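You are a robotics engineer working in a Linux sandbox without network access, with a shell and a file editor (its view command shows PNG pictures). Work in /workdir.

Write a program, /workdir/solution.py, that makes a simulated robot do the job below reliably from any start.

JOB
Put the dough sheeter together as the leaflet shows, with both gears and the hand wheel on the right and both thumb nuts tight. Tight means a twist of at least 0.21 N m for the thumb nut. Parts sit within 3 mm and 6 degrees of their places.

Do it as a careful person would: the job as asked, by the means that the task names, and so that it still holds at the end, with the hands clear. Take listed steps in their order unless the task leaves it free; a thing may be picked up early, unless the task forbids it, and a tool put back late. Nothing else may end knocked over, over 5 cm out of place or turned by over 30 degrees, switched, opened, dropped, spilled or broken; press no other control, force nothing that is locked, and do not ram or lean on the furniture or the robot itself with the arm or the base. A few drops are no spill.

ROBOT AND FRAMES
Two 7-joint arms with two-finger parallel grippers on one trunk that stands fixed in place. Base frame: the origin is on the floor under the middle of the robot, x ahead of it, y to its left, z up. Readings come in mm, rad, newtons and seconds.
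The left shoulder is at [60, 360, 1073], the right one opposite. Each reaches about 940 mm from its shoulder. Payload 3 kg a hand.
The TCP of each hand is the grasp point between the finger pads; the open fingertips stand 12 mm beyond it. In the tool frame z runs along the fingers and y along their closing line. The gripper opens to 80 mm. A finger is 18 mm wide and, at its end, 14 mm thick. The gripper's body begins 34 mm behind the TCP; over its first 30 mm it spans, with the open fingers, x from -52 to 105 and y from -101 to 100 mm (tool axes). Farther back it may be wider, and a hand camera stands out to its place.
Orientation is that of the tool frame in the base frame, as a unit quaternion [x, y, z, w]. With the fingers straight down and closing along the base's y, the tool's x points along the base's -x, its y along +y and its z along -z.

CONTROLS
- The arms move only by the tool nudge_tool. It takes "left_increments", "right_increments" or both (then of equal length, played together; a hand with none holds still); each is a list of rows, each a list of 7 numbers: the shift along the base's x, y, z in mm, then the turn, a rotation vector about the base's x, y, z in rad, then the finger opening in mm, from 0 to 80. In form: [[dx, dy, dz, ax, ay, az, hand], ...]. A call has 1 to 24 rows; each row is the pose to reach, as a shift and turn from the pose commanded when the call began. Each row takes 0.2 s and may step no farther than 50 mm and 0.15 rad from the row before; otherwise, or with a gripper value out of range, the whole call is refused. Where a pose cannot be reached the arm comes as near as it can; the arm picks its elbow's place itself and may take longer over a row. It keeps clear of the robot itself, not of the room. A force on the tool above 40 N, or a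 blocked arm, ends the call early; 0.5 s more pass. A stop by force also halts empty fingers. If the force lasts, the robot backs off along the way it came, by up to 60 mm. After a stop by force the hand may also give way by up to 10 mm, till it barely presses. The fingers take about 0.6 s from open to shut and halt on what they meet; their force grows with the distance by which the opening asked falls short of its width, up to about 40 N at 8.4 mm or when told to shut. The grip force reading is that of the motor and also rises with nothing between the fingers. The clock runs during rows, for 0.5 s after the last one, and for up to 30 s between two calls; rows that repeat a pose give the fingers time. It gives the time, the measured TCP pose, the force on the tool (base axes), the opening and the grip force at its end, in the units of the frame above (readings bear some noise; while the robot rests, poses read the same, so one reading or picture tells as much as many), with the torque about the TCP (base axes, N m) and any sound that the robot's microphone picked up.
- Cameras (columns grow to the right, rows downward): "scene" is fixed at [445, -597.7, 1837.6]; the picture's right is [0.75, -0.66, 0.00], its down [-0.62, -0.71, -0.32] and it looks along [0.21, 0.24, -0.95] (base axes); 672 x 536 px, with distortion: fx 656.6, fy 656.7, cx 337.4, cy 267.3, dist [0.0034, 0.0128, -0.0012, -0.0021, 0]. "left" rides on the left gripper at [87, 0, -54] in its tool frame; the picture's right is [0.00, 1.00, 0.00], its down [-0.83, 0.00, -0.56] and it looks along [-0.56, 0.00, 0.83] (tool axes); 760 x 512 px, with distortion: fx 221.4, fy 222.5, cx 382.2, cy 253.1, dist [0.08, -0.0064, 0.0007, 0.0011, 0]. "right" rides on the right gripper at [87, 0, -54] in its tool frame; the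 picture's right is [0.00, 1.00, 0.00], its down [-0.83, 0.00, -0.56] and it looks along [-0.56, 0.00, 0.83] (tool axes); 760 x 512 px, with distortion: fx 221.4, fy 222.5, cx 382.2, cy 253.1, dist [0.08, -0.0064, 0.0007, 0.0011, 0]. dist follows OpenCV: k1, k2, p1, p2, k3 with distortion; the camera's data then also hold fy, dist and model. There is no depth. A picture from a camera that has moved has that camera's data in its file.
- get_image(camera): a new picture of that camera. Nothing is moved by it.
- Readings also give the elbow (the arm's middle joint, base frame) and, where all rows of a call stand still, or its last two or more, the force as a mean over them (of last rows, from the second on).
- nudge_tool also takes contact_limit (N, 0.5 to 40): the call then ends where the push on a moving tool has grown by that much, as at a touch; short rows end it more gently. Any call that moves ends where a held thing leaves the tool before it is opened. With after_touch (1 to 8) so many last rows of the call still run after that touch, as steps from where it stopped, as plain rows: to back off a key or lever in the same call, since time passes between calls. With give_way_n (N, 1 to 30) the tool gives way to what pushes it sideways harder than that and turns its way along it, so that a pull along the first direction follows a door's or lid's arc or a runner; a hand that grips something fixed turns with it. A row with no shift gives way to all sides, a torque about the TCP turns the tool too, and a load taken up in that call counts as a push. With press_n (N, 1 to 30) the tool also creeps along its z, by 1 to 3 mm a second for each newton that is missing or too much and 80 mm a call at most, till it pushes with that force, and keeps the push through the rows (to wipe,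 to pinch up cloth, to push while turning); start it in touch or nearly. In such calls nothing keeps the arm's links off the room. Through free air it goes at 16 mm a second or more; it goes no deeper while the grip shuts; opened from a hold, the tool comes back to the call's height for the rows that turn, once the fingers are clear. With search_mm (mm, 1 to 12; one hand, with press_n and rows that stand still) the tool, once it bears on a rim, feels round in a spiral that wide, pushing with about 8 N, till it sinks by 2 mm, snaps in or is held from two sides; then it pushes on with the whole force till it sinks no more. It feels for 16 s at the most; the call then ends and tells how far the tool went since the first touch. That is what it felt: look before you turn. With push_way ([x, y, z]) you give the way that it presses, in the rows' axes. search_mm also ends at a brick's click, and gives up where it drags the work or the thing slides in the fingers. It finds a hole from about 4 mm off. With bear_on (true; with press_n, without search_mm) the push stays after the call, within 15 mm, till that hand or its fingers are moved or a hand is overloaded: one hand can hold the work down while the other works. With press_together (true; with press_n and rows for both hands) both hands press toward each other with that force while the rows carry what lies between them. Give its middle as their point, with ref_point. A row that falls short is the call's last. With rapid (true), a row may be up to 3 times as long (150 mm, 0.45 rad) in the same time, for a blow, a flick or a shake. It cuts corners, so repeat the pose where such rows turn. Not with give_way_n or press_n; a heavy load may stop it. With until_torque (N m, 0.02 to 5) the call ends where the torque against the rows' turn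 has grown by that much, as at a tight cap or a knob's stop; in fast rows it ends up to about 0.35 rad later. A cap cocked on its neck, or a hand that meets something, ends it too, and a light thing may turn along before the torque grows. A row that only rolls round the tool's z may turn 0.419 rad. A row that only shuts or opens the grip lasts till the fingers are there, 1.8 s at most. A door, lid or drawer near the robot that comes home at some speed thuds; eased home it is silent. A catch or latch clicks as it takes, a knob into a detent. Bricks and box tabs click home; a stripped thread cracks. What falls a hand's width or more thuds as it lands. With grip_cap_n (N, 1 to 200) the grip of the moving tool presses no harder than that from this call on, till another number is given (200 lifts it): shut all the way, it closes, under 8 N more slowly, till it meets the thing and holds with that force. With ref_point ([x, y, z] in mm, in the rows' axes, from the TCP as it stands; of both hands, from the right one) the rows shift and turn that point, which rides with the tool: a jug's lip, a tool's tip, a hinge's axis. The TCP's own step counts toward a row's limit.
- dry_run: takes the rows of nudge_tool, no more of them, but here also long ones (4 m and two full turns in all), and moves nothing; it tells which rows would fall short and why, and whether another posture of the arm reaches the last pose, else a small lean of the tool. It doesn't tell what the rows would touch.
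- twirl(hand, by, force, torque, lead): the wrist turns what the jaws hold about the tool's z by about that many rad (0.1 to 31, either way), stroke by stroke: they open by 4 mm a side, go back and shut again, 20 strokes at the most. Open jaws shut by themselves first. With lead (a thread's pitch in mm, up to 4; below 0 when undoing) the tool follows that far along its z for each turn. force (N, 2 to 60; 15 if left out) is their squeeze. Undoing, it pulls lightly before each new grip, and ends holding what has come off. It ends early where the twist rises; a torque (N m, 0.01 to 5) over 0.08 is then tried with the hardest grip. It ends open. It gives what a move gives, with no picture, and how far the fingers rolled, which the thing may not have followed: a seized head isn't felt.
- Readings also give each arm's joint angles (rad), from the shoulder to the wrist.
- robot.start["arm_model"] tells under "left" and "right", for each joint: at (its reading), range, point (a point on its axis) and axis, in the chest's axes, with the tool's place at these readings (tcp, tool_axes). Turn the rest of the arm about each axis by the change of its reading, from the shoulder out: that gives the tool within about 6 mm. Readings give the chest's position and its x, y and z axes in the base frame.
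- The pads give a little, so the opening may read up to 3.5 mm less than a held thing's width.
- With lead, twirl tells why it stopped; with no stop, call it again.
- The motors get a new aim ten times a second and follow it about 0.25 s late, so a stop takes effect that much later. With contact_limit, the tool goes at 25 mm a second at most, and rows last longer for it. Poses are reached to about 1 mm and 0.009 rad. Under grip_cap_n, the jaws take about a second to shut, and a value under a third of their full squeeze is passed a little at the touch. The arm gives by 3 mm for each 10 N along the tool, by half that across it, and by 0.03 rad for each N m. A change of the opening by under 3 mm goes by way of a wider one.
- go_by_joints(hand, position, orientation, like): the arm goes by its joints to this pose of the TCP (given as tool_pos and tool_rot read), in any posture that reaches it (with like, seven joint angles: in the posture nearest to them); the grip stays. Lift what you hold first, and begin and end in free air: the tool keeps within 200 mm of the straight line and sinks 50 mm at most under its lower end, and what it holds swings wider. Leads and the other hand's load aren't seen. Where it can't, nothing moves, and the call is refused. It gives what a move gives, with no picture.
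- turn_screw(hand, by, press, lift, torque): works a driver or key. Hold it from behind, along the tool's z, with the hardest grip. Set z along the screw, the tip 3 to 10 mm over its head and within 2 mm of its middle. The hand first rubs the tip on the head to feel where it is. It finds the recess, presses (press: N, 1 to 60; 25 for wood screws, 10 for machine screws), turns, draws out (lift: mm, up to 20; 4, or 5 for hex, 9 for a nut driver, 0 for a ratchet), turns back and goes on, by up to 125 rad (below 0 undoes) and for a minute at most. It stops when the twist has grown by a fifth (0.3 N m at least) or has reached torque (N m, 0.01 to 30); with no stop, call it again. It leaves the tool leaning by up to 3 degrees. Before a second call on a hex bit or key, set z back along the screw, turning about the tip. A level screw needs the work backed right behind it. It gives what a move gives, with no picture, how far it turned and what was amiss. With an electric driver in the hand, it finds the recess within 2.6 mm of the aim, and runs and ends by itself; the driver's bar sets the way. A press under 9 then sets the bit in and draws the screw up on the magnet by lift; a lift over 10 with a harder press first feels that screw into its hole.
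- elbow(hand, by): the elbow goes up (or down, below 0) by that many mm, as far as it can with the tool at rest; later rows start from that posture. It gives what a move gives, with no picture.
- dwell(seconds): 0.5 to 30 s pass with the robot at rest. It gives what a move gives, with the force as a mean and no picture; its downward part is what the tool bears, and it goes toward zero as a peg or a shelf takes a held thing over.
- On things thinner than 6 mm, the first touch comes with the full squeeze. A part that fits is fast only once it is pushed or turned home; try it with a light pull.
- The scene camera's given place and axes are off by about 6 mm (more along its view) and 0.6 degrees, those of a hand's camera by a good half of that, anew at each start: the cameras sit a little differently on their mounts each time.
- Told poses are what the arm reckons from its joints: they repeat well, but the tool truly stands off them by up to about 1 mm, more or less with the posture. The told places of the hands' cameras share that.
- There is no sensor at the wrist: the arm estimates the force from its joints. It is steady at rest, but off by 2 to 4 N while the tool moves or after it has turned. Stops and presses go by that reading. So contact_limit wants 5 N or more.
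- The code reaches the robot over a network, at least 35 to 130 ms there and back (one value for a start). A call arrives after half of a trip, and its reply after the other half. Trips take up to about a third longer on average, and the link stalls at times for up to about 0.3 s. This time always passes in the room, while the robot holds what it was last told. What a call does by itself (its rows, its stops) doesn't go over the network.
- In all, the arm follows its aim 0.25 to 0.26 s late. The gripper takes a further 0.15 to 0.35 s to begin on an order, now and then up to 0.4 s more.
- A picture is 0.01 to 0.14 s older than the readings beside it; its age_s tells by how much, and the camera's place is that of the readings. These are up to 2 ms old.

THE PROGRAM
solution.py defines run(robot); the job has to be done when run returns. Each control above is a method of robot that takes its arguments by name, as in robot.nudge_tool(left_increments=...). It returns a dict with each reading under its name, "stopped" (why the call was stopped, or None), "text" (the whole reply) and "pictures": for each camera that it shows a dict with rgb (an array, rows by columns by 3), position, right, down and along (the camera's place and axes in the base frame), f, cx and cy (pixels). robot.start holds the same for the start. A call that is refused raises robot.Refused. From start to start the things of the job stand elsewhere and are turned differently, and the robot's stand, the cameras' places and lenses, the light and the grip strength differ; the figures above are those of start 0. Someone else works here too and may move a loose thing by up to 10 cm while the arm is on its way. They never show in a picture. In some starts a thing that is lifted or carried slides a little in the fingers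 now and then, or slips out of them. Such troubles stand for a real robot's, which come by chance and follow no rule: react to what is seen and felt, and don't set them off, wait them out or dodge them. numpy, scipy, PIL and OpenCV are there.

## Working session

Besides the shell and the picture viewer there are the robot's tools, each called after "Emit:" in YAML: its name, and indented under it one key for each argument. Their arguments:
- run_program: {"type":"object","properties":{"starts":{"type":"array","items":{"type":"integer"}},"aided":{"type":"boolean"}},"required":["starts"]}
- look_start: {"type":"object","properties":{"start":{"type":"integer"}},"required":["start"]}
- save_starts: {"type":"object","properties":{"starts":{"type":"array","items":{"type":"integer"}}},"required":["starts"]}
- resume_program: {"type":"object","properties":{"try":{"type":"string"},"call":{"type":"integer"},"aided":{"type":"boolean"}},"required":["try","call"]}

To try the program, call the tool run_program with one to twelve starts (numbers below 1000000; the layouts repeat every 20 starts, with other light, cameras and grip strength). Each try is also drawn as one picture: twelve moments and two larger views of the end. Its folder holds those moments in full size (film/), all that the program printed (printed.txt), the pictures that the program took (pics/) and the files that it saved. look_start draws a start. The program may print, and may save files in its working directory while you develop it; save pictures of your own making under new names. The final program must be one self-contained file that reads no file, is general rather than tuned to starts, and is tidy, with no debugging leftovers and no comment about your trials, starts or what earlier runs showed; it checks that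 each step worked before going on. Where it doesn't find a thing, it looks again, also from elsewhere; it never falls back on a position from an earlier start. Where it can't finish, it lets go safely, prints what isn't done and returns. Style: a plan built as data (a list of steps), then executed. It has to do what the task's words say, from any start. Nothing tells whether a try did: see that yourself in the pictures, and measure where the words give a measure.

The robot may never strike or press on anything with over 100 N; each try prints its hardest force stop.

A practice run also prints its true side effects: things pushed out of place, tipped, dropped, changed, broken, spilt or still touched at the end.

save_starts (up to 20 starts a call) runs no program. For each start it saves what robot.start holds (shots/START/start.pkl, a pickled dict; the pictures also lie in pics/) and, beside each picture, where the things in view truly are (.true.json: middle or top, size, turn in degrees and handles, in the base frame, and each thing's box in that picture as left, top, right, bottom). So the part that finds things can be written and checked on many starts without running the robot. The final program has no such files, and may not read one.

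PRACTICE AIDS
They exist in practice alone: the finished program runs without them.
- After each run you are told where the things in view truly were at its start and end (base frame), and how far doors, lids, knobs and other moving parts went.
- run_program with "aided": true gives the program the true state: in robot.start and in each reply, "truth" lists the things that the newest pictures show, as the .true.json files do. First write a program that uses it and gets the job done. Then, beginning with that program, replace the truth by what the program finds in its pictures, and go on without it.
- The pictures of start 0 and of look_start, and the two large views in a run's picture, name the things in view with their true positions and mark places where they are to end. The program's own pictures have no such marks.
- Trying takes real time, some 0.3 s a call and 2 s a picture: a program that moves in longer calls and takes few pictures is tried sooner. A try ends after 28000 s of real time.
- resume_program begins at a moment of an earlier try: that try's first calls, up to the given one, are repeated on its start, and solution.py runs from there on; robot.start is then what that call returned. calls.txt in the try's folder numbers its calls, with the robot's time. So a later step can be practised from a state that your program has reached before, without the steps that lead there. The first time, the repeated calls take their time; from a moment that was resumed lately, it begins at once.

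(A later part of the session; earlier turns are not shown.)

```bash
cd /workdir && cat src/40_arm.py src/50_room.py
```

```text
# ---------------------------------------------------------------- arms

class Linkage:
    """Kinematics of one arm, solved for the posture with the elbow up."""

    def __init__(self, start, side):
        model = start["arm_model"][side]
        chest = shift(*start["chest position"])
        chest[:3, :3] = np.array(start["chest axes"]).T
        self.at = np.array(model["at"])
        self.low, self.high = np.array(model["range"]).T
        self.low[3] = 0.6
        self.points = apply(chest, model["point"])
        self.axes = unit(np.array(model["axis"]) @ chest[:3, :3].T)
        tool = shift(*model["tcp"])
        tool[:3, :3] = Rotation.from_matrix(np.array(model["tool_axes"]).T).as_matrix()
        self.tool = chest @ tool
        self.shoulder = self.points[0]

    def forward(self, angles):
        """The tool's pose, and a point and the axis of every joint."""
        rotation, offset = np.eye(3), np.zeros(3)
        points, axes = np.empty((7, 3)), np.empty((7, 3))
        for i, change in enumerate(angles - self.at):
            points[i], axes[i] = rotation @ self.points[i] + offset, rotation @ self.axes[i]
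            rotation = rotation @ cv2.Rodrigues(self.axes[i] * change)[0]
            offset = points[i] - rotation @ self.points[i]
        pose = shift(*offset)
        pose[:3, :3] = rotation
        return pose @ self.tool, points, axes

    def first_guess(self, pose):
        reach = apply(pose, (0, 0, -207)) - self.shoulder
        bearing = np.arctan2(reach[1], reach[0])
        out = np.clip((length(reach[:2]) - 300) / 500, 0, 1)
        return np.array([bearing * self.axes[0, 2], 1.1 * out - 0.2, 0, 2.9 - 1.7 * out, 0, 0.5 + 0.6 * out,
                         (bearing - np.radians(heading(pose))) * (self.axes[6] @ self.tool[:3, 2])])

    def spans(self, pose, slack=0):
        return 200 < length(apply(pose, (0, 0, -207)) - self.shoulder) < 805 - slack

    def solve(self, pose, guess=None, margin=0.06):
        """Joint angles that reach the pose with room to every stop, or None."""
        if not self.spans(pose):
            return None
        angles = self.first_guess(pose) if guess is None else np.array(guess)
        angles[2] = 0
        free, scale = [0, 1, 3, 4, 5, 6], np.array([1, 1, 1, 300, 300, 300])
        for _ in range(25):
            tool, points, axes = self.forward(angles)
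            error = step_between(tool, pose) * scale
            if length(error) < 0.1:
                middle = (self.low[6] + self.high[6]) / 2
                angles[6] = (angles[6] - middle + np.pi) % (2 * np.pi) + middle - np.pi
                inside = (angles > self.low + margin).all() and (angles < self.high - margin).all()
                return angles if inside and abs(angles[4]) < (1.5 if angles[5] > 0.2 else 0.6) else None
            slopes = (np.hstack([np.cross(axes, tool[:3, 3] - points), axes]) * scale)[free]
            change = np.linalg.solve(slopes @ slopes.T + 30 * np.eye(6), slopes @ error)
            angles[free] += change * min(1, 0.4 / abs(change).max())
        return None

    def balls(self, angles):
        """Centres of balls of BALL_RADIUS that cover the arm, and such that cover the hand."""
        tool, points, axes = self.forward(angles)
        elbow, wrist, inward = points[3], points[5], -np.sign(self.shoulder[1]) * axes[5]
        forearm = [elbow + share * (wrist - elbow) + aside * inward
                   for share, aside in ((0, -55), (0, 55), (0.3, 0), (0.5, 20), (0.75, 70), (1, 80), (1, 0))]
        return (np.array([(self.shoulder + elbow) / 2, *forearm, apply(tool, (0, 0, -195))]),
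                apply(tool, [(0, -55, -60), (0, 55, -60), (60, 0, -60), (0, 0, -30), (0, 0, -130)]))


BALL_RADIUS = 52
ROW_SHIFT, ROW_TURN, ROW_ROLL, ROWS_PER_CALL = 45, 7.5, 0.4, 22
TOUCH, STROKE, THREAD_PITCH = 7, 4.4, 1.25


def rows_needed(start, end, stride=ROW_SHIFT):
    distance, angle = gap(start, end)
    return max(distance / stride, angle / ROW_TURN)


def eased(rows):
    """Shares of a way that begins and ends gently, no step being longer than one of so many."""
    shares = np.linspace(0, 1, int(1.5 * rows) + 2)[1:]
    return shares ** 2 * (3 - 2 * shares)


def straight(start, end):
    return [stepped(start, share * step_between(start, end)) for share in eased(rows_needed(start, end))]


class Arm:
    """One arm: what it was told, what it reports and what it holds."""

    def __init__(self, robot, side):
        self.robot, self.side = robot, side
        self.linkage = Linkage(robot.start, side)
        self.camera_offset = np.eye(4)
        self.load = self.source = None
        self.note(robot.start)
        self.aim, self.grip = self.pose, 80.0

    def note(self, reply):
        self.pose = shift(*reply[self.side + "_tool_pos"])
        self.pose[:3, :3] = Rotation.from_quat(reply[self.side + "_tool_rot"]).as_matrix()
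        self.angles = np.array(reply[self.side + "_joint angles"])
        self.opening = reply[self.side + "_opening"]
        if self.load and (self.opening < 0.5 or "left the tool" in (reply["stopped"] or "")):
            name, self.load, self.aim = self.load.shape.name, None, self.pose
            raise Trouble(f"the {name} slipped out of the fingers")
        return reply

    def follow(self, poses, **options):
        """Moves through the poses. Returns why it stopped early, or None."""
        for first in range(0, len(poses), ROWS_PER_CALL):
            batch = poses[first:first + ROWS_PER_CALL]
            rows = [step_between(self.aim, pose).tolist() + [float(self.grip)] for pose in batch]
            stopped = self.note(self.robot.nudge_tool(**{self.side + "_increments": rows}, **options))["stopped"]
            self.aim = self.pose if stopped or "press_n" in options else batch[-1]
            if stopped:
                return stopped
        return None

    def go(self, goal):
        """Moves along a straight line through free air."""
        if max(gap(self.aim, goal)) < 0.5:
            return
        stopped = self.follow(straight(self.aim, goal))
        if stopped or gap(self.pose, goal)[0] > 10:
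            self.aim = self.pose
            raise Trouble(f"the {self.side} arm did not get through: {stopped or 'it fell short'}")

    def feel(self, *corners, limit=TOUCH):
        """Creeps along straight lines and stops at a touch. Returns why it stopped, or None."""
        poses = []
        for start, end in zip((self.aim, *corners), corners):
            shares = np.linspace(0, 1, int(rows_needed(start, end, 8)) + 2)[1:]
            poses += [stepped(start, share * step_between(start, end)) for share in shares]
        return self.follow(poses, contact_limit=limit)

        self.grip = min(opening, 80.0)
        self.follow([self.aim] * 3)

    def roll(self, angle):
        """Turns the hand briskly about its own axis by so many rad, or till it is stopped."""
        poses = [self.aim @ spin((0, 0, part)) for part in np.linspace(0, angle, int(abs(angle) / ROW_ROLL) + 2)[1:]]
        for first in range(0, len(poses), 7):  # under half a turn in each call
            if self.follow(poses[first:first + 7]):
                break

    def roll_angle(self):
        """How far the hand is rolled from the middle of its range."""
        linkage = self.linkage
        return (self.angles[6] - (linkage.low[6] + linkage.high[6]) / 2) * (linkage.axes[6] @ linkage.tool[:3, 2])

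    def twirl(self, by, torque):
        """Screws on by up to so many rad. Returns whether the twist rose to the torque."""
        reply = self.note(self.robot.twirl(hand=self.side, by=by, force=60, torque=torque, lead=THREAD_PITCH))
        self.aim, self.grip = self.pose, self.opening
        return "torque asked" in (reply["stopped"] or "")

    def wring(self):
        """One long, brisk stroke with the hardest grip: the most twist that slipping fingers give."""
        self.roll(-STROKE / 2 - self.roll_angle())
        self.set_grip(0)
        self.roll(STROKE)
        self.set_grip(self.opening + 15)

    def swing(self, angles):
        """Goes by the joints to a posture. Returns whether the robot agreed to."""
        pose = self.linkage.forward(angles)[0]
        try:
            reply = self.robot.go_by_joints(hand=self.side, position=pose[:3, 3].tolist(), like=angles.tolist(),
                                            orientation=Rotation.from_matrix(pose[:3, :3]).as_quat().tolist())
        except self.robot.Refused:
            return False
        stopped = self.note(reply)["stopped"]
        self.aim = self.pose
        if stopped:
            raise Trouble(f"the {self.side} arm did not get through: {stopped}")
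        return True

    def look(self):
        picture = Picture(self.robot.get_image(camera=self.side)["pictures"][self.side], self.opening)
        picture.correct(self.camera_offset)
        self.aim = picture.tool
        return picture


# ---------------------------------------------------------------- free space

def slab(name, xs, ys, top):
    shape = Shape(name, None, 400)
    shape.block(xs, ys, (0, top))
    return Thing(shape, np.eye(4))


def hand(tool, opening, load=None):
    return gripper(tool, opening) + [Thing(WRIST, tool)] + ([load.moved(tool)] if load else [])


def lowest(things):
    return min(thing.skin()[:, 2].min() for thing in things)


def raised(tool, load, floor=TABLE_Z + STUD_TOP + 20):
    """The pose straight above at which hand and load pass over all that is on the table."""
    return shift(z=max(0, floor - lowest(hand(tool, 80, load)))) @ tool


def folded(angles, share, inward):
    """The posture with the hand drawn that much toward the shoulder, and turned toward the robot's middle."""
    angles = angles.copy()
    angles[0] += inward
    angles[[1, 3, 5]] += share * (np.array([-0.4, 2.65, 0.9]) - angles[[1, 3, 5]])
    return angles


class Room:
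    """The table with what stands on and beside it, and the two arms.

    Snags are the tool poses on the way to which a hand met something unforeseen.
    """

    def __init__(self, arms, table):
        self.arms, self.things, self.snags = arms, [], []
        self.set_table(table)

    def set_table(self, table):
        self.table = table
        beside = (table.front - 25, table.back + 200)
        self.furniture = [slab("wall", (-600, table.back), (table.right - 300, table.right - 20), 2000),
                          slab("cabinet", beside, (table.left + 10, table.left + 500), 940),
                          slab("hutch", beside, (table.left + 55, table.left + 500), 2000)]
        self.parked = {arm: arm.linkage.solve(self.parking(arm)) for arm in self.arms}

    def holding(self, things):
        """The same room with other things in it."""
        room = copy.copy(self)
        room.things = things
        return room

    def all(self, *shapes):
        return [thing for thing in self.things if thing.shape in shapes]

    def others(self, *known):
        return [thing for thing in self.things if thing not in known]

    def other_arm(self, arm):
        return self.arms[1 - self.arms.index(arm)]

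    def space(self, movers, *ignored):
        """The least gap between the movers and all else."""
        return min(mover.distance(thing) for mover in movers for thing in self.others(*ignored) + self.furniture)

    def has_room(self, arm, angles, other_angles, margin, apart):
        """Whether the arm in this posture keeps clear of the room and of the other arm."""
        balls, knuckles = arm.linkage.balls(angles)
        other = np.concatenate(self.other_arm(arm).linkage.balls(other_angles))
        least = BALL_RADIUS + margin
        near = [thing for thing in self.things if length(balls - thing.centre()).min() < thing.shape.radius + least]
        return (all(piece.shape.distance(balls, least) >= least for piece in self.furniture)
                and all(cdist(balls, thing.skin()).min() >= least for thing in near)
                and cdist(np.concatenate([balls, knuckles]), other).min() > 2 * BALL_RADIUS + apart)

    def reaches(self, arm, tool, load=None):
        """Whether the arm can come straight down to this pose while the other one is parked."""
        angles, rise = None, raised(tool, load)[2, 3] - tool[2, 3]
        for share in (0, 0.33, 0.66, 1):
            angles = arm.linkage.solve(shift(z=share * rise) @ tool, angles)
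            if angles is None or not self.has_room(arm, angles, self.parked[self.other_arm(arm)], 5, 55):
                return False
        return True

    def can_swing(self, arm, first, last):
        """Whether the way is free when the joints turn evenly from one posture to the other."""
        postures = np.linspace(first, last, int(abs(last - first).max() / 0.06) + 2)[1:-1]
        return all(self.space(hand(arm.linkage.forward(angles)[0], arm.opening, arm.load)) > 6
                   and self.has_room(arm, angles, self.other_arm(arm).angles, 0, 25) for angles in postures)

    def routes(self, arm, goal):
        """Free ways from above the hand to above the goal, each as its first pose and its postures."""
        for inward, extra, drawn_in in itertools.product((0, 0.25), (0, 50, 110, 170), (0, 0.15, 0.4, 1)):
            floor = TABLE_Z + STUD_TOP + 20 + extra
            up, over = raised(arm.aim, arm.load, floor), raised(goal, arm.load, floor)
            first, last = arm.linkage.solve(up, margin=-0.1), arm.linkage.solve(over, margin=0.02)
            if first is None or last is None:
                continue
            detour = [folded(angles, drawn_in, inward) for angles in (first, last) if drawn_in or inward]
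            legs = list(zip([first, *detour], [*detour, last]))
            if all(self.can_swing(arm, *leg) for leg in legs):
                yield up, [first] + [angles for a, b in legs
                                     for angles in np.linspace(a, b, int(abs(b - a)[:6].max() / 1.2) + 2)[1:]]

    def travel(self, arm, goal):
        """Takes the hand up, across and down to the goal."""
        if gap(arm.aim, goal)[1] < 3 and length((goal - arm.aim)[:2, 3]) < 12:
            return arm.go(goal)
        for up, postures in self.routes(arm, goal):
            arm.go(up)
            if all(abs(arm.angles - angles).max() < 0.1 or arm.swing(angles) for angles in postures):
                return arm.go(goal)
        raise Trouble(f"there is no free way for the {arm.side} arm")

    def parking(self, arm):
        x, y, _ = arm.linkage.shoulder
        return shift(x + 280, np.clip(1.2 * y, self.table.right + 130, self.table.left - 90), 1180) @ DOWN

    def park(self, arm):
        if max(gap(arm.aim, self.parking(arm))) > 15:
            self.travel(arm, self.parking(arm))

    def bring(self, arm, goal):
        self.park(self.other_arm(arm))
        self.travel(arm, goal)
```

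```bash
cd /workdir && cat src/60_plan.py
```

```text
# ---------------------------------------------------------------- the plan

Grasp = namedtuple("Grasp", "pose width cost")
Handling = namedtuple("Handling", "grasps spare_grasps looks slide ahead", defaults=[0])
Step = namedtuple("Step", "name shape place")
# A move with a slide fits the part, one without sets it down at the goal, one without a goal tips it flat.
Move = namedtuple("Move", "cost arm part grasp goal slide")

SLIGHT, STEEP, MIDDLE = (0, 15, -15, 30), (0, 15, -15, 30, -30, 45), [(0, 0, 0)]


def grasps(spots, tips, jaws, leans):
    """Tool poses in a part's axes.

    Spots are (x, y, cost) and jaws are (yaw, width, cost), where yaw 0 closes along y. Tips is
    the height of the fingertips. A lean above 0 lifts the camera.
    """
    return [Grasp(shift(x, y, tips + 12 * np.cos(np.radians(lean)) + 9 * abs(np.sin(np.radians(lean))))
                  @ turn("z", yaw + flip) @ DOWN @ turn("y", lean), width, spot_cost + jaw_cost + abs(lean) / 2)
            for x, y, spot_cost in spots for yaw, width, jaw_cost in jaws for flip in (0, 180) for lean in leans]


def rough_grasps(part):
    """Grasps from above and from all sides on a small part, however it lies."""
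    skin, (x, y, middle), axes = part.skin(), part.centre(), part.pose[:3, :3].T
    level = min(axes, key=lambda axis: abs(axis[2]))
    tips, choice = middle - 4 if part.is_propped() or part.shape is NUT else skin[:, 2].max() - 11, []
    for yaw in np.degrees(np.arctan2(level[1], level[0])) + np.arange(0, 180, 18):
        along, across = turn("z", yaw)[:3, :2].T
        width, skew = np.ptp(skin @ across), abs(axes @ across).max() < 0.98
        spots = [(*((x, y) + aside * along[:2]), 4 * abs(aside)) for aside in (0, 7, -7)]
        choice += grasps(spots, tips, [(yaw, width, width / 2 + 60 * skew)] * bool(width < 66), (*STEEP, 60))
    return [grasp._replace(pose=inverse(part.pose) @ grasp.pose) for grasp in choice]


def turning_grasps(shape, lie, then):
    """Grasps that lean one way while the part has one lie, and the other way once it has the next."""
    up, side = lie[2, :3], then[2, :3]
    across = np.cross(up, side)
    basis = shift(*shape.middle + sum(way * max(22 - abs(way) @ shape.half, abs(way) @ shape.half - 9)
                                      for way in (up, side)))
    basis[:3, :3] = np.column_stack([side, across, up])
    return [Grasp(basis @ turn("z", flip) @ DOWN @ turn("y", lean), 2 * abs(across) @ shape.half, 0)
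            for flip, lean in ((0, 54), (180, -36))]


def bearing_handling(tips, entry, slide):
    return Handling(grasps(MIDDLE, tips, [(90, 23, 0)], SLIGHT), [], [entry + 8], slide)


def roller_handling(balance, looks):
    def around(offsets):
        return [Grasp(turn("x", roll) @ shift(x) @ turn("z", flip) @ DOWN @ turn("y", lean) @ shift(z=-2.5), 40,
                      abs(x - balance) + (lean + abs(roll)) / 2)
                for x in offsets for flip in (0, 180) for lean in (0, 8, 16) for roll in (0, 20, -20)]
    return Handling(around((0, 8, 17, 26)), around([balance]), looks, 0)


def lip_spots(*offsets):
    return [(side * 74.5, y, abs(y)) for side in BOTH for y in offsets]


HANDLING = {
    TRAY: Handling(grasps([(x, 0, 0) for x in (-7, 7)], 7, [(0, 58, 0)], [15]),
                   grasps([(x, 0, abs(x) / 2) for x in (0, 25, -25)], 5, [(0, 58, 0)], STEEP)
                   + grasps([(side * 73.8, 0, 30) for side in BOTH], 5, [(90, 2, 0)], STEEP), [125, 45], 4),
    BRASS: bearing_handling(7, POST_TOP - SLOT_FOOT, 52),
    WHITE: bearing_handling(28, POST_TOP - SLOT_FOOT - 18, 20),
    BLACK: bearing_handling(11, POST_TOP - SLOT_FOOT - 59, 14),
    WHEEL_ROLLER: roller_handling(15, [92, 32]),
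    PLAIN_ROLLER: roller_handling(5, [50]),
    BAR: Handling(grasps(MIDDLE, 2, [(90, 22, 0)], SLIGHT),
                  grasps([(0, y, abs(y) / 2) for y in (0, 25, -25)], 2,
                         [(90, 22, 0), (60, 38, 60), (120, 38, 60), (35, 64, 90), (145, 64, 90)], STEEP), [37], 2),
    NUT: Handling(grasps(MIDDLE, 3, [(yaw, 30, 0) for yaw in range(0, 180, 30)], [0]),
                  grasps(MIDDLE, 2, [(yaw, 30, 0) for yaw in range(0, 180, 30)], STEEP), [27], 0),
    PLATE: Handling(grasps(lip_spots(0, 15, -15), 5, [(90, 3, 0)], SLIGHT),
                    grasps(lip_spots(0, 20, -20), 5, [(90, 3, 0)], STEEP), [30, 20], 0, 25),
}

PLAN = [
    Step("flour tray", TRAY, (0, SLOT_Y, BASE_TOP)),
    Step("left brass bearing", BRASS, (-WALL_X, SLOT_Y, SLOT_FOOT)),
    Step("right brass bearing", BRASS, (WALL_X, SLOT_Y, SLOT_FOOT)),
    Step("wheel roller", WHEEL_ROLLER, (0, SLOT_Y, SLOT_FOOT + 18)),
    Step("left white bearing", WHITE, (-WALL_X, SLOT_Y, SLOT_FOOT + 18)),
    Step("right white bearing", WHITE, (WALL_X, SLOT_Y, SLOT_FOOT + 18)),
    Step("plain roller", PLAIN_ROLLER, (0, SLOT_Y, SLOT_FOOT + 59)),
    Step("left black bearing", BLACK, (-WALL_X, SLOT_Y, SLOT_FOOT + 59)),
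    Step("right black bearing", BLACK, (WALL_X, SLOT_Y, SLOT_FOOT + 59)),
    Step("left cap bar", BAR, (-WALL_X, SLOT_Y, POST_TOP)),
    Step("right cap bar", BAR, (WALL_X, SLOT_Y, POST_TOP)),
    Step("left thumb nut", NUT, (-WALL_X, STUD_Y, POST_TOP + 10)),
    Step("right thumb nut", NUT, (WALL_X, STUD_Y, POST_TOP + 10)),
    Step("feed plate", PLATE, (0, FEED_Y, FEED_TOP)),
]

POST_GRASPS = grasps([(-WALL_X, STUD_Y, 0)], POST_TOP - 12, [(90, 13.4, 0)], [0])
PICK_PLAY, RELEASE_PLAY = 12, 5.5


def by_cost(moves):
    return sorted(moves, key=lambda move: move.cost)


def can_grasp(room, arm, part, pose, grasp, margin):
    """Whether the arm could take the part like this if it stood at that pose."""
    tool = pose @ grasp.pose
    movers = hand(tool, grasp.width + PICK_PLAY)
    return (arm.linkage.spans(tool, 6) and lowest(movers[:2]) > TABLE_Z + 1 and lowest(movers[2:]) > TABLE_Z + 5
            and sum(max(gap(tool, snag)) < 6 for snag in room.snags) < 2 and room.space(movers, part) > margin
            and room.reaches(arm, tool, Thing(part.shape, inverse(grasp.pose))))


def ways_to_lift(room, part, margins=(6, 3, 1)):
    """A few moves that get the part off the table, with as much room round the hand as there is."""
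    choice = HANDLING[part.shape].spare_grasps
    if part.shape in SMALL and (not choice or part.is_propped() or not part.is_upright()):
        choice = rough_grasps(part)
    moves = by_cost(Move(grasp.cost, arm, part, grasp, None, None) for grasp in choice for arm in room.arms)
    for margin in margins:
        fine = (move for move in moves if can_grasp(room, move.arm, part, part.pose, move.grasp, margin))
        lifts = list(itertools.islice(fine, 6))
        if lifts:
            return lifts
    return []


def ways_to_fit(room, step):
    """The moves by which a part could come to its place, wherever it is now."""
    handling, frame, moves = HANDLING[step.shape], room.all(FRAME)[0], []
    for grasp, twin in itertools.product(handling.grasps, step.shape.twins):
        goal = shift(*step.place) @ twin
        for slide in range(0, handling.slide + 1, 2):
            tool = frame.pose @ shift(z=slide) @ goal @ grasp.pose
            space = room.space(hand(tool, grasp.width + RELEASE_PLAY))
            if space > 1.4:
                moves += [Move(grasp.cost + slide + 3 * max(0, 4 - space), arm, None, grasp, goal, slide)
                          for arm in room.arms if arm.linkage.spans(tool, 15 + handling.ahead)
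                          and room.reaches(arm, tool, Thing(step.shape, inverse(grasp.pose)))]
                break
    return by_cost(moves)


def direct_move(room, parts, fits):
    moves = [fit._replace(part=part, cost=fit.cost + gap(fit.arm.aim, part.pose)[0] / 50)
             for fit in fits for part in parts if part.is_upright()]
    return next((move for move in by_cost(moves)
                 if can_grasp(room, move.arm, move.part, move.part.pose, move.grasp, 3)), None)


def free_poses(room, part, lie, arms, margin):
    """Poses on the table with room for the part, in reach of the arms, the nearest first."""
    table = room.table
    spots = table_grid(np.arange(table.front + 50, table.front + 440, 25),
                       np.arange(table.right + 120, table.left - 100, 25)).reshape(-1, 3)
    for arm in arms:
        spots = spots[abs(length((spots - arm.linkage.shoulder)[:, :2]) - 550) < 250]
    spots = spots[length(spots - part.centre()).argsort()]
    for spot in [*spots[:150], *spots[150::3]]:
        for yaw in range(0, 180, 20):
            there = Thing(part.shape, shift(*spot) @ turn("z", yaw) @ lie)
            if there.skin()[:, 0].min() > table.front + 15 and room.space([there], part) >= margin:
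                yield from (there.pose, shift(*spot) @ turn("z", yaw + 180) @ lie)


def relay_move(room, lifts, lie, sequels):
    """One of the lifts, to a spot on the table from where one of the sequels can take the part on."""
    for margin in (AMPLE, 8) if lifts else ():
        part = lifts[0].part
        for pose in free_poses(room, part, lie, {move.arm for move in lifts[:1] + sequels[:1]}, margin):
            if not sequels or any(can_grasp(room, move.arm, part, pose, move.grasp, 0.6 * margin)
                                  for move in sequels[:4]):
                for lift in lifts:
                    if can_grasp(room, lift.arm, part, pose, lift.grasp, 0.4 * margin):
                        return lift._replace(goal=pose)
    return None


def handier_move(room, part, fits):
    """A move after which the part is nearer to being fitted: turned toward upright, or better placed."""
    lie, lies = part.lie(), part.shape.lies
    if part.is_propped():
        return relay_move(room, ways_to_lift(room, part), part.stance(), [])
    if part.is_upright():
        return relay_move(room, ways_to_lift(room, part), lie, fits)
    if part.shape is BAR:
        return next(iter(ways_to_lift(room, part)), None)
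    then = lies[1] if lie[2, 2] < -0.5 else lies[0]
    arms = sorted(room.arms, key=lambda arm: length(part.centre() - arm.linkage.shoulder))
    turns = [Move(0, arm, part, grasp, None, None) for arm in arms for grasp in turning_grasps(part.shape, lie, then)]
    ready = [move for move in turns if can_grasp(room, move.arm, part, part.pose, move.grasp, 4)]
    return relay_move(room, ready, then, []) or relay_move(room, ways_to_lift(room, part), lie, turns)


def aside_move(room, part, shunned):
    """A move that takes the part to a free spot well away from some points."""
    for lift in ways_to_lift(room, part)[:2]:
        for pose in free_poses(room, part, part.stance(), [lift.arm], AMPLE):
            if (length(np.array(shunned)[:, :2] - pose[:2, 3]).min() > 160
                    and can_grasp(room, lift.arm, part, pose, lift.grasp, 12)):
                return lift._replace(goal=pose)
    return None


def resting_places(room, arm):
    """Where the held part can be set down: where it came from, or on a free spot near there."""
    part, grasp = Thing(arm.load.shape, arm.source), Grasp(inverse(arm.load.pose), arm.opening, 0)
    elsewhere = itertools.islice(free_poses(room, part, part.stance(), [arm], AMPLE), 0, None, 7)
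    for pose in itertools.chain([arm.source], elsewhere):
        if can_grasp(room, arm, part, pose, grasp, 1):
            yield pose


def lack_of_room(room, step):
    """By how much the frame has to go to its left for the step's part to clear what stands around."""
    frame, fixtures = room.all(FRAME)[0], room.all(REST, LEAFLET, BAG)
    for lack in (0, 10, 20, 25):
        coming = Thing(step.shape, frame.pose @ shift(-lack) @ shift(*step.place))
        if all(coming.distance(fixture) > 7 for fixture in fixtures):
            return lack
    return 0


def clearing_move(room, step, loose):
    """A move that rescues a part which the step would hit or hem in, if there is one."""
    coming = Thing(step.shape, room.all(FRAME)[0].pose @ shift(*step.place))
    fuller = room.holding(room.things + [coming])
    for part in loose:
        if part.shape is not step.shape and length(coming.skin() - part.centre()).min() < 120 and (
                part.distance(coming) < 8 or not ways_to_lift(fuller, part, [3])):
            move = aside_move(room, part, coming.skin())
            if move:
                return move
    return None


def next_move(room, step, loose):
    """The move that fits a part, else one that sets it down handier, else one that clears its way."""
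    parts, fits = [part for part in loose if part.shape is step.shape], ways_to_fit(room, step)
    if not parts or not fits:
        raise Trouble("no arm can get to its place" if parts else "it is nowhere to be seen")
    parts.sort(key=lambda part: not part.is_upright())
    between = (parts[0].centre() + room.all(FRAME)[0].centre()) / 2
    blockers = sorted((part for part in loose if part.shape in SMALL and part is not parts[0]),
                      key=lambda part: length(part.centre() - between))
    for count in range(len(blockers[:5]) + 1):
        emptier = room.holding(room.others(*blockers[:count]))
        parts = [part for part in parts if part in emptier.things]
        relays = filter(None, (handier_move(emptier, part, fits) for part in parts))
        move = direct_move(emptier, parts, fits) or next(relays, None)
        if move and count:
            needed = move.part.pose if move.goal is None or move.slide is not None else move.goal
            move = aside_move(room, blockers[count - 1], [move.part.centre(), needed[:3, 3]])
        if move:
            return move
    raise Trouble("no arm can take hold of it")
```

```bash
cd /workdir && cat src/70_job.py
```

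```text
# ---------------------------------------------------------------- the work

HOVER, SURE, CLEAR, ATTEMPTS = 50, 0.55, 0.65, 10
THREAD, NUT_GRIP, FIRM_TWIST, LEAST_TWIST = 7.5, 24, 0.35, 0.23
SEATED, STUCK, UNSEEN = "seated", "stuck", "unseen"
SEARCH_ORDER = [(WHEEL_ROLLER,), (PLAIN_ROLLER, PLATE, TRAY), (BAR,), (BRASS, WHITE, BLACK, NUT)]


class Job:
    """What is known of the room, what is still to do, and the skills that do it."""

    def __init__(self, robot):
        self.arms = [Arm(robot, "left"), Arm(robot, "right")]
        shots = robot.start["pictures"]
        self.first_pictures = [Picture(shots["scene"])] + [Picture(shots[arm.side], arm.opening) for arm in self.arms]
        self.room = Room(self.arms, find_table(self.first_pictures))
        self.troubles = (Trouble, robot.Refused)
        self.to_do, self.fitted = list(PLAN), {}
        self.frame = self.home = self.sighted = self.handled = self.release = None
        self.sure = SURE

    def loose(self):
        return [thing for thing in self.room.all(*HANDLING) if thing not in self.fitted.values()]

    def missing(self):
        """The shapes of the parts that are known neither on the frame nor on the table."""
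        shapes = Counter(step.shape for step in PLAN) - Counter(thing.shape for thing in self.room.things)
        return list(shapes.elements())

    def nearest_arms(self, thing):
        return sorted(self.arms, key=lambda arm: gap(arm.aim, thing.pose)[0])

    # ---- looking

    def look_from(self, arm, tool):
        self.room.bring(arm, tool)
        if arm.grip < 80:
            arm.set_grip(80)
        return arm.look()

    def overview(self, aside=0):
        """Pictures of the whole table from high up, by arm."""
        table = self.room.table
        stations = [shift(max(table.front, 180) + x, table.right + y + aside, 1090) @ DOWN @ turn("y", lean)
                    @ shift(*-MOUNT[:3, 3]) for y in (190, 420, 660, 890) for x, lean in ((110, 20), (230, 0))]
        return {arm: [self.look_from(arm, tool) for tool in stations
                      if tool[1, 3] * arm.linkage.shoulder[1] >= 0 and self.room.reaches(arm, tool)]
                for arm in self.arms}

    def circle_frame(self, arm):
        """Pictures of the frame and what lies round it, from four sides."""
        toward = unit((self.frame.pose[:3, 3] - arm.linkage.shoulder) * (1, 1, 0))
        pictures = []
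        for yaw, aside in ((-80, 50), (0, -50), (85, 50), (170, -50)):
            facing = np.degrees(np.arctan2(toward[1], toward[0])) - yaw * np.sign(arm.linkage.shoulder[1])
            for short in (0, 40, -40, 80, 120, 160):
                spot = apply(self.frame.pose, (aside, 0, STUD_TOP + 40)) - short * toward
                tool = shift(*spot) @ turn("z", facing) @ DOWN
                if self.room.reaches(arm, tool) and self.room.space(hand(tool, 80)) >= AMPLE:
                    pictures.append(self.look_from(arm, tool))
                    break
        return pictures

    def circle(self, spot):
        """Close pictures of a spot on the table from all sides."""
        heights = (60, 90, 140, 200)[0 if set(self.missing()) <= set(SMALL) else 2:]
        pictures = []
        for arm in sorted(self.arms, key=lambda arm: length(spot - arm.linkage.shoulder)):
            for yaw in range(-150, 180, 60) if len(pictures) < 4 else ():
                tools = (shift(*spot[:2], TABLE_Z + z) @ turn("z", yaw) @ DOWN @ shift(x)
                         for z in heights for x in (25, -20, 70))
                tool = next((tool for tool in tools
                             if self.room.space(hand(tool, 80)) > 8 and self.room.reaches(arm, tool)), None)
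                if tool is not None:
                    pictures.append(self.look_from(arm, tool))
        return pictures

    def find_fixtures(self, pictures, known):
        """Starts the room afresh with the known things, the frame, the leaflet and the bag."""
        chart = Chart(pictures, self.room.table, [])
        things = known or chart.find([FRAME], [], 0.4)
        if not things:
            raise Trouble("the frame is nowhere to be seen")
        for shape in (LEAFLET, BAG):
            things += chart.find([shape], things, 0.25)
        self.frame, self.room.things = things[0], things

    def find_parts(self, pictures, fallen):
        """Finds the missing parts, and looks closer wherever there is doubt."""
        room, known, circled = self.room, list(self.room.things), []
        while True:
            room.things = list(known)
            chart = Chart(pictures, room.table, room.others(*room.all(REST)))
            for shapes in SEARCH_ORDER:
                room.things += chart.find([shape for shape in self.missing() if shape in shapes], room.things,
                                          fallen=fallen)
                if not room.all(REST) and PLAIN_ROLLER in shapes:
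                    room.things += chart.find_rest(room.things)
            found = [part for part in room.others(*known) if part.shape in SMALL]
            spots = [part.centre() for part in found if part.score < (0.9 if fallen else CLEAR)]
            if self.missing() or fallen and any(part.score < CLEAR for part in found):
                spots += [self.handled.centre()] if self.handled else []
                spots += list(apply(self.frame.pose, [(150, 30, 0), (0, 120, 0), (-140, 30, 0), (0, -115, 0)]))
            spots = [spot for spot in spots if all(length((spot - other)[:2]) > 35 for other in circled)]
            if not spots or len(circled) > 7:
                return
            circled.append(spots[0])
            pictures = pictures + self.circle(spots[0])

    def get_bearings(self, aside):
        """Finds the table and all that is on it, and learns how the hands' cameras sit."""
        views = self.overview(aside)
        self.room.set_table(find_table(self.first_pictures + sum(views.values(), [])))
        self.find_fixtures(sum(views.values(), []), [])
        for arm in reversed(self.arms):
            around = self.circle_frame(arm)
            if around:
                arm.camera_offset, self.frame.pose = calibrate(self.frame, around)
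            views[arm] += around
            for picture in views[arm]:
                picture.correct(arm.camera_offset)
        self.find_fixtures(sum(views.values(), []), [self.frame])
        self.find_parts(sum(views.values(), []), fallen=False)
        self.home = self.frame.pose

    def take_stock(self, aside):
        """Looks over the table again. The part handled last, and any that has gone, is sought afresh."""
        pictures = sum(self.overview(aside).values(), [])
        chart = Chart(pictures, self.room.table, [])
        seen = chart.confirm(self.frame, list(self.fitted.values()))
        self.move_frame(seen if seen.score > SURE else by_score([seen] + chart.find([FRAME], [], 0.3))[0])
        for part in self.loose():
            others = self.room.others(part)
            seen = fit_standing(part, chart.best_views(part, others), others, 5, min(part.shape.yaw_doubt, 10))
            part.pose, part.score = seen.pose, seen.score
            if part is self.handled or part.score < CLEAR or part.is_propped():
                self.room.things.remove(part)
        self.find_parts(pictures, fallen=True)

    def move_frame(self, seen):
        for thing in self.fitted.values():
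            thing.pose = seen.pose @ inverse(self.frame.pose) @ thing.pose
        self.frame.pose, self.frame.score = seen.pose, seen.score

    def refit_frame(self, arm, picture):
        """Follows the frame if it has shifted, and notes how it stands to the hand just now."""
        tops = {step: part for step, part in self.fitted.items() if step.shape in (PLAIN_ROLLER, BAR, NUT) and step not in self.to_do}
        whole = Thing(copy.deepcopy(FRAME), self.frame.pose)
        for step in tops:
            whole.shape.attach(step.shape, step.place)
        blockers = self.room.others(self.frame, *tops.values()) + ([arm.load.moved(picture.tool)] if arm.load else [])
        stayed = refine(whole, [picture], blockers, shift(*whole.centre()), spans(0.7, 0.7, about_z=0.15))
        shifted = fit_standing(whole, [picture], blockers, 6, 3)
        seen = shifted if shifted.score > stayed.score + 0.08 else stayed
        if seen.score < self.sure - (0.08 if len(tops) > 2 else 0):
            raise Trouble("the frame is not where it was")
        self.move_frame(seen)
        self.sighted = refine(seen, [picture], blockers, shift(*picture.eye), spans(1, 1, 0.5, 0.1, 0.1, 0.3)).pose

    def refit_part(self, part, picture, distance, angle):
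        """Follows a loose part, as long as it is within so many mm and degrees of where it was."""
        seen = fit_standing(part, [picture], self.room.others(part), distance, min(part.shape.yaw_doubt, angle))
        if seen.score < self.sure or np.greater(gap(part.pose, seen.pose), (1.5 * distance, angle)).any():
            raise Trouble(f"the {part.shape.name} is not where it was")
        part.pose, part.score = seen.pose, seen.score

    def refit_load(self, arm, picture):
        arm.load = fit_held(arm.load.moved(picture.tool), picture, self.room.things).moved(inverse(picture.tool))

    def inspect(self, part):
        """Looks at a fitted part from one side and, failing that, from others. Returns what that shows."""
        arm, verdict = self.nearest_arms(part)[0], UNSEEN
        above = raised(arm.aim, None)
        if length((above[:3, 3] - part.centre())[:2]) > 100:
            above = raised(shift(*part.centre()) @ DOWN, None)
        outward = self.frame.pose[:3, 0] * np.sign(apply(inverse(self.frame.pose), above[:3, 3])[0])
        for aside in (70, -60, 0) if part.shape in SMALL else (0, -50, 50):
            tool = shift(*aside * outward) @ above
            if self.room.reaches(arm, tool) and self.room.space(hand(tool, 80)) > 10:
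                pictures, others = [self.look_from(arm, tool)], self.room.others(part)
                part.score = fit_standing(part, pictures, others, 2, 2).score
                if fit_raised(part, pictures, others).score > max(CLEAR, part.score + 0.1):
                    verdict = STUCK
                elif part.score > (CLEAR + 0.15 if verdict is STUCK else SURE - 0.1):
                    return SEATED
        return verdict

    def check(self, step):
        """Makes sure that the step's part is in its place."""
        verdict = self.inspect(self.fitted[step])
        if verdict is STUCK:
            self.take_back(step)
            raise Trouble("it has stuck short of its place")
        if verdict is UNSEEN:
            part = self.fitted.pop(step)
            self.room.things.remove(part)
            self.take_stock(0)
            if step.shape not in self.missing() and min(thing.score for thing in self.room.all(step.shape)) > SURE:
                raise Trouble("it has fallen out of its place")
            self.fitted[step] = part
            self.room.things.append(part)
            print(f"The {step.name} was felt to go in, but the pictures do not show it clearly.")

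    # ---- handling

    def straddle(self, move):
        """Brings the open fingers round the part."""
        arm, part, grasp = move.arm, move.part, move.grasp
        self.handled = part
        self.refit_part(part, self.look_from(arm, shift(z=HOVER) @ part.pose @ grasp.pose),
                        8 + part.shape.radius / 20, 20)
        arm.grip = grasp.width + PICK_PLAY
        tool = part.pose @ grasp.pose
        arm.follow(straight(arm.aim, shift(z=HOVER - 5) @ tool) + [shift(z=HOVER - 5) @ tool] * 2)
        if arm.feel(tool) and gap(arm.pose, tool)[0] > 3:
            self.room.snags.append(tool)
            raise Trouble("the hand met something on its way down")

    def tip_flat(self, move):
        """Strokes a bar that stands on its edge over onto its face."""
        self.straddle(move)
        ends = [move.arm.aim @ shift(y=side * 22) for side in BOTH]
        move.arm.feel(max(ends, key=lambda tool: self.room.space(hand(tool, move.arm.opening), move.part)))
        self.withdraw(move.arm)
        self.take_stock(0)

    def pick(self, move):
        """Takes hold of the part. Returns whether it lies in the fingers as planned."""
        arm, part, grasp = move.arm, move.part, move.grasp
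        self.straddle(move)
        self.refit_part(part, arm.look(), 3 + part.shape.radius / 40, 8)
        arm.set_grip(0)
        as_planned = abs(arm.opening - grasp.width) < 3.5
        if arm.opening < 0.5 or not as_planned and (move.slide is not None or part.shape not in SMALL):
            raise Trouble(f"the {part.shape.name} has moved between the fingers")
        self.room.things.remove(part)
        arm.load, arm.source = Thing(part.shape, inverse(grasp.pose)), part.pose
        return as_planned

    def let_go(self, arm, part):
        """Opens the fingers and leaves the held part as given."""
        arm.load, self.handled = None, part
        self.room.things.append(part)
        arm.set_grip(arm.opening + RELEASE_PLAY)

    def withdraw(self, arm):
        """Lifts the hand out from among things; where it snags, a little to one side."""
        for x, y in ((0, 0), (0, 0), (3, 0), (-6, 0), (3, 3), (0, -6)):
            if not arm.feel(arm.aim @ shift(x, y), shift(z=30) @ arm.aim @ shift(x, y), limit=10):
                break
        arm.go(raised(arm.aim, arm.load))

    def set_down(self, arm, pose):
        self.room.travel(arm, shift(z=HOVER) @ pose @ inverse(arm.load.pose))
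        self.refit_load(arm, arm.look())
        tool = pose @ inverse(arm.load.pose)
        arm.feel(*[shift(z=z) @ tool for z in (HOVER - 10, 4, 3, 2, 1, 0, -1)])
        if arm.pose[2, 3] > tool[2, 3] + 8:
            raise Trouble(f"the {arm.load.shape.name} met something above the table")
        self.let_go(arm, Thing(arm.load.shape, pose))
        self.withdraw(arm)

    def relay(self, move):
        """Moves a part to another spot on the table."""
        as_planned = self.pick(move)
        self.set_down(move.arm, move.goal)
        if not as_planned or move.part.is_propped() or self.handled.lie() is not move.part.lie():
            self.take_stock(0)

    def slide_frame(self, distance):
        """Draws the frame to its left by one of its posts."""
        frame = self.frame
        for arm, grasp in itertools.product(self.nearest_arms(frame), POST_GRASPS):
            if all(can_grasp(self.room, arm, frame, frame.pose @ shift(-x), grasp, 3) for x in (0, distance)):
                self.refit_frame(arm, self.look_from(arm, shift(z=HOVER) @ frame.pose @ grasp.pose))
                arm.set_grip(grasp.width + PICK_PLAY)
                arm.feel(frame.pose @ grasp.pose)
                arm.set_grip(0)
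                for x in np.linspace(0, distance, 4)[1:]:
                    arm.follow([frame.pose @ shift(-part) @ grasp.pose for part in np.linspace(x - distance / 3, x, 7)])
                arm.go(arm.pose)
                self.move_frame(Thing(FRAME, shift(*(arm.pose - frame.pose @ grasp.pose)[:2, 3]) @ frame.pose))
                arm.set_grip(grasp.width + PICK_PLAY)
                self.withdraw(arm)
                return self.take_stock(0)

    def tool_for(self, move, height):
        return self.sighted @ shift(z=height) @ move.goal @ inverse(move.arm.load.pose)

    def height(self, move):
        """How far the held part is above its place."""
        return (move.arm.pose - self.tool_for(move, 0))[2, 3]

    def line_up(self, move, height, ahead=np.eye(4)):
        """Brings the held part to that height over its place, by eye."""
        arm = move.arm
        for _ in range(3):
            if arm.feel(ahead @ self.tool_for(move, height)):
                raise Trouble("it met something above its place")
            picture = arm.look()
            self.refit_load(arm, picture)
            slid, tilted = gap(arm.load.pose, inverse(move.grasp.pose))
            if arm.load.score < self.sure - 0.15 or slid > 10 or tilted > 10:
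                raise Trouble("it has slid in the fingers")
            self.refit_frame(arm, picture)
            if max(gap(arm.aim, ahead @ self.tool_for(move, height))) < 3:
                break

    def lower(self, move, start):
        """Lowers the held part from that height. Returns whether it went in."""
        arm, depth = move.arm, THREAD if move.part.shape is NUT else move.slide
        enough = 7 if move.part.shape is TRAY else depth + 2.5
        arm.feel(self.tool_for(move, start - 4), self.tool_for(move, depth - 1))
        for groping in ({}, {"search_mm": 4}):
            if self.height(move) > enough and move.part.shape is not TRAY:
                arm.follow([arm.aim] * 3, press_n=8, push_way=[0, 0, -1], **groping)
        if self.height(move) > enough:
            arm.go(shift(z=start - self.height(move)) @ arm.aim)
        return self.height(move) <= enough

    def insert(self, move):
        arm, handling = move.arm, HANDLING[move.part.shape]
        ahead = shift(*-handling.ahead * self.frame.pose[:3, 1])
        self.sighted = self.frame.pose
        self.room.travel(arm, ahead @ self.tool_for(move, handling.looks[0] + 25))
        for height in handling.looks[:-1]:
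            self.line_up(move, height, ahead)
        try:
            for _ in range(3):
                self.line_up(move, handling.looks[-1])
                if self.lower(move, handling.looks[-1]):
                    return
            raise Trouble("it does not go in")
        except Trouble:
            arm.feel(ahead @ arm.aim)
            raise

    def grip_nut(self, step):
        """Closes a hand on the nut that sits on its stud, centred by eye. Returns the arm."""
        def tool(arm):
            return shift(*apply(self.sighted, step.place)) @ shift(z=NUT_GRIP) @ turn("z", heading(arm.aim)) @ DOWN

        self.sighted = self.frame.pose
        arm = max(self.nearest_arms(self.fitted[step]), key=lambda arm: self.room.reaches(arm, tool(arm)))
        arm.set_grip(50)
        if gap(arm.aim, tool(arm))[0] > 15:
            self.room.bring(arm, shift(z=30) @ tool(arm))
        arm.feel(shift(z=5) @ arm.aim)
        self.refit_frame(arm, arm.look())
        if arm.feel(tool(arm)) and gap(arm.pose, tool(arm))[0] > 3:
            raise Trouble("the hand met something beside the stud")
        arm.set_grip(0)
        if arm.opening < 20:
            self.room.things.remove(self.fitted.pop(step))
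            raise Trouble("it is no longer on its stud")
        return arm

    def tighten(self, step):
        """Runs the nut down till it is felt to be tight; where the fingers slip on it, by wringing."""
        arm = self.grip_nut(step)
        tight = any(arm.twirl(by, FIRM_TWIST) for by in (18, 18, 5))
        for _ in range(3):
            if not tight:
                arm.wring()
                tight = arm.twirl(3, LEAST_TWIST)
        arm.roll(-arm.roll_angle())
        if not tight:
            print(f"The {step.name} is turned as hard as the fingers can, but {LEAST_TWIST} N m were not felt.")

    def fit(self, move, step):
        self.pick(move)
        self.insert(move)
        self.fitted[step] = Thing(step.shape, self.frame.pose @ move.goal)
        self.release = move.arm, move.arm.pose, move.arm.opening, move.arm.load
        self.let_go(move.arm, self.fitted[step])

    def take_back(self, step):
        """Takes hold of the part fitted last just where it was let go, unless it has slid on from there."""
        arm, tool, width, load = self.release
        if step.shape is not NUT:
            self.room.bring(arm, shift(z=HOVER) @ tool)
            arm.set_grip(width + RELEASE_PLAY + 3)
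            arm.feel(tool)
            arm.set_grip(0)
            if abs(arm.opening - width) < 2:
                self.room.things.remove(self.fitted.pop(step))
                arm.load = load

    # ---- carrying out the plan

    def put_back(self, arm):
        """Sets the held part on the table or, where there is no way to, on what is under it."""
        for pose in itertools.islice(resting_places(self.room, arm), 6):
            with contextlib.suppress(*self.troubles):
                if arm.load:
                    self.set_down(arm, pose)
        if arm.load:
            arm.feel(shift(z=TABLE_Z - lowest([arm.load.moved(arm.aim)])) @ arm.aim)
            self.let_go(arm, arm.load.moved(arm.aim))
            self.withdraw(arm)

    def free_hands(self):
        """Sets down what is held and lifts the hands clear."""
        for arm in self.arms:
            if not arm.load:
                arm.set_grip(max(arm.grip, arm.opening + RELEASE_PLAY))
            self.withdraw(arm)
            if arm.load:
                self.put_back(arm)

    def bring_in(self, step):
        """Gets the step's part to its place, setting it or others down on the way where that is needed."""
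        for _ in range(2):
            lack = lack_of_room(self.room, step)
            if lack and gap(self.home, self.frame.pose)[0] + lack < 36:
                self.slide_frame(lack + 6)
        for _ in range(10):
            move = clearing_move(self.room, step, self.loose()) or next_move(self.room, step, self.loose())
            if move.slide is not None:
                return self.fit(move, step)
            if move.goal is None:
                self.tip_flat(move)
            else:
                self.relay(move)
        raise Trouble("it cannot be brought within reach of its place")

    def attempt(self, step):
        if step not in self.fitted:
            self.bring_in(step)
        if step.shape is NUT:
            self.tighten(step)
        self.withdraw(self.nearest_arms(self.fitted[step])[0])
        self.check(step)

    def carry_out(self, step):
        """Does one step; after a trouble, takes stock and tries again."""
        for failures in range(ATTEMPTS):
            self.sure, aside = SURE - 0.02 * failures, (0, 0, 70, -70, 35)[failures % 5]
            try:
                if failures:
                    self.free_hands()
                if self.home is None:
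                    self.get_bearings(aside)
                elif failures:
                    self.take_stock(aside)
                self.attempt(step)
                return True
            except self.troubles as trouble:
                print(f"{step.name}: {trouble}")
        return False

    def stand_clear(self):
        with contextlib.suppress(*self.troubles):
            self.free_hands()
        for arm in self.arms:
            with contextlib.suppress(*self.troubles):
                self.room.park(arm)


def run(robot):
    job = Job(robot)
    while job.to_do and job.carry_out(job.to_do[0]):
        job.to_do.pop(0)
    job.stand_clear()
    print("Not done: " + ", ".join(step.name for step in job.to_do) if job.to_do else "All parts are fitted.")
```

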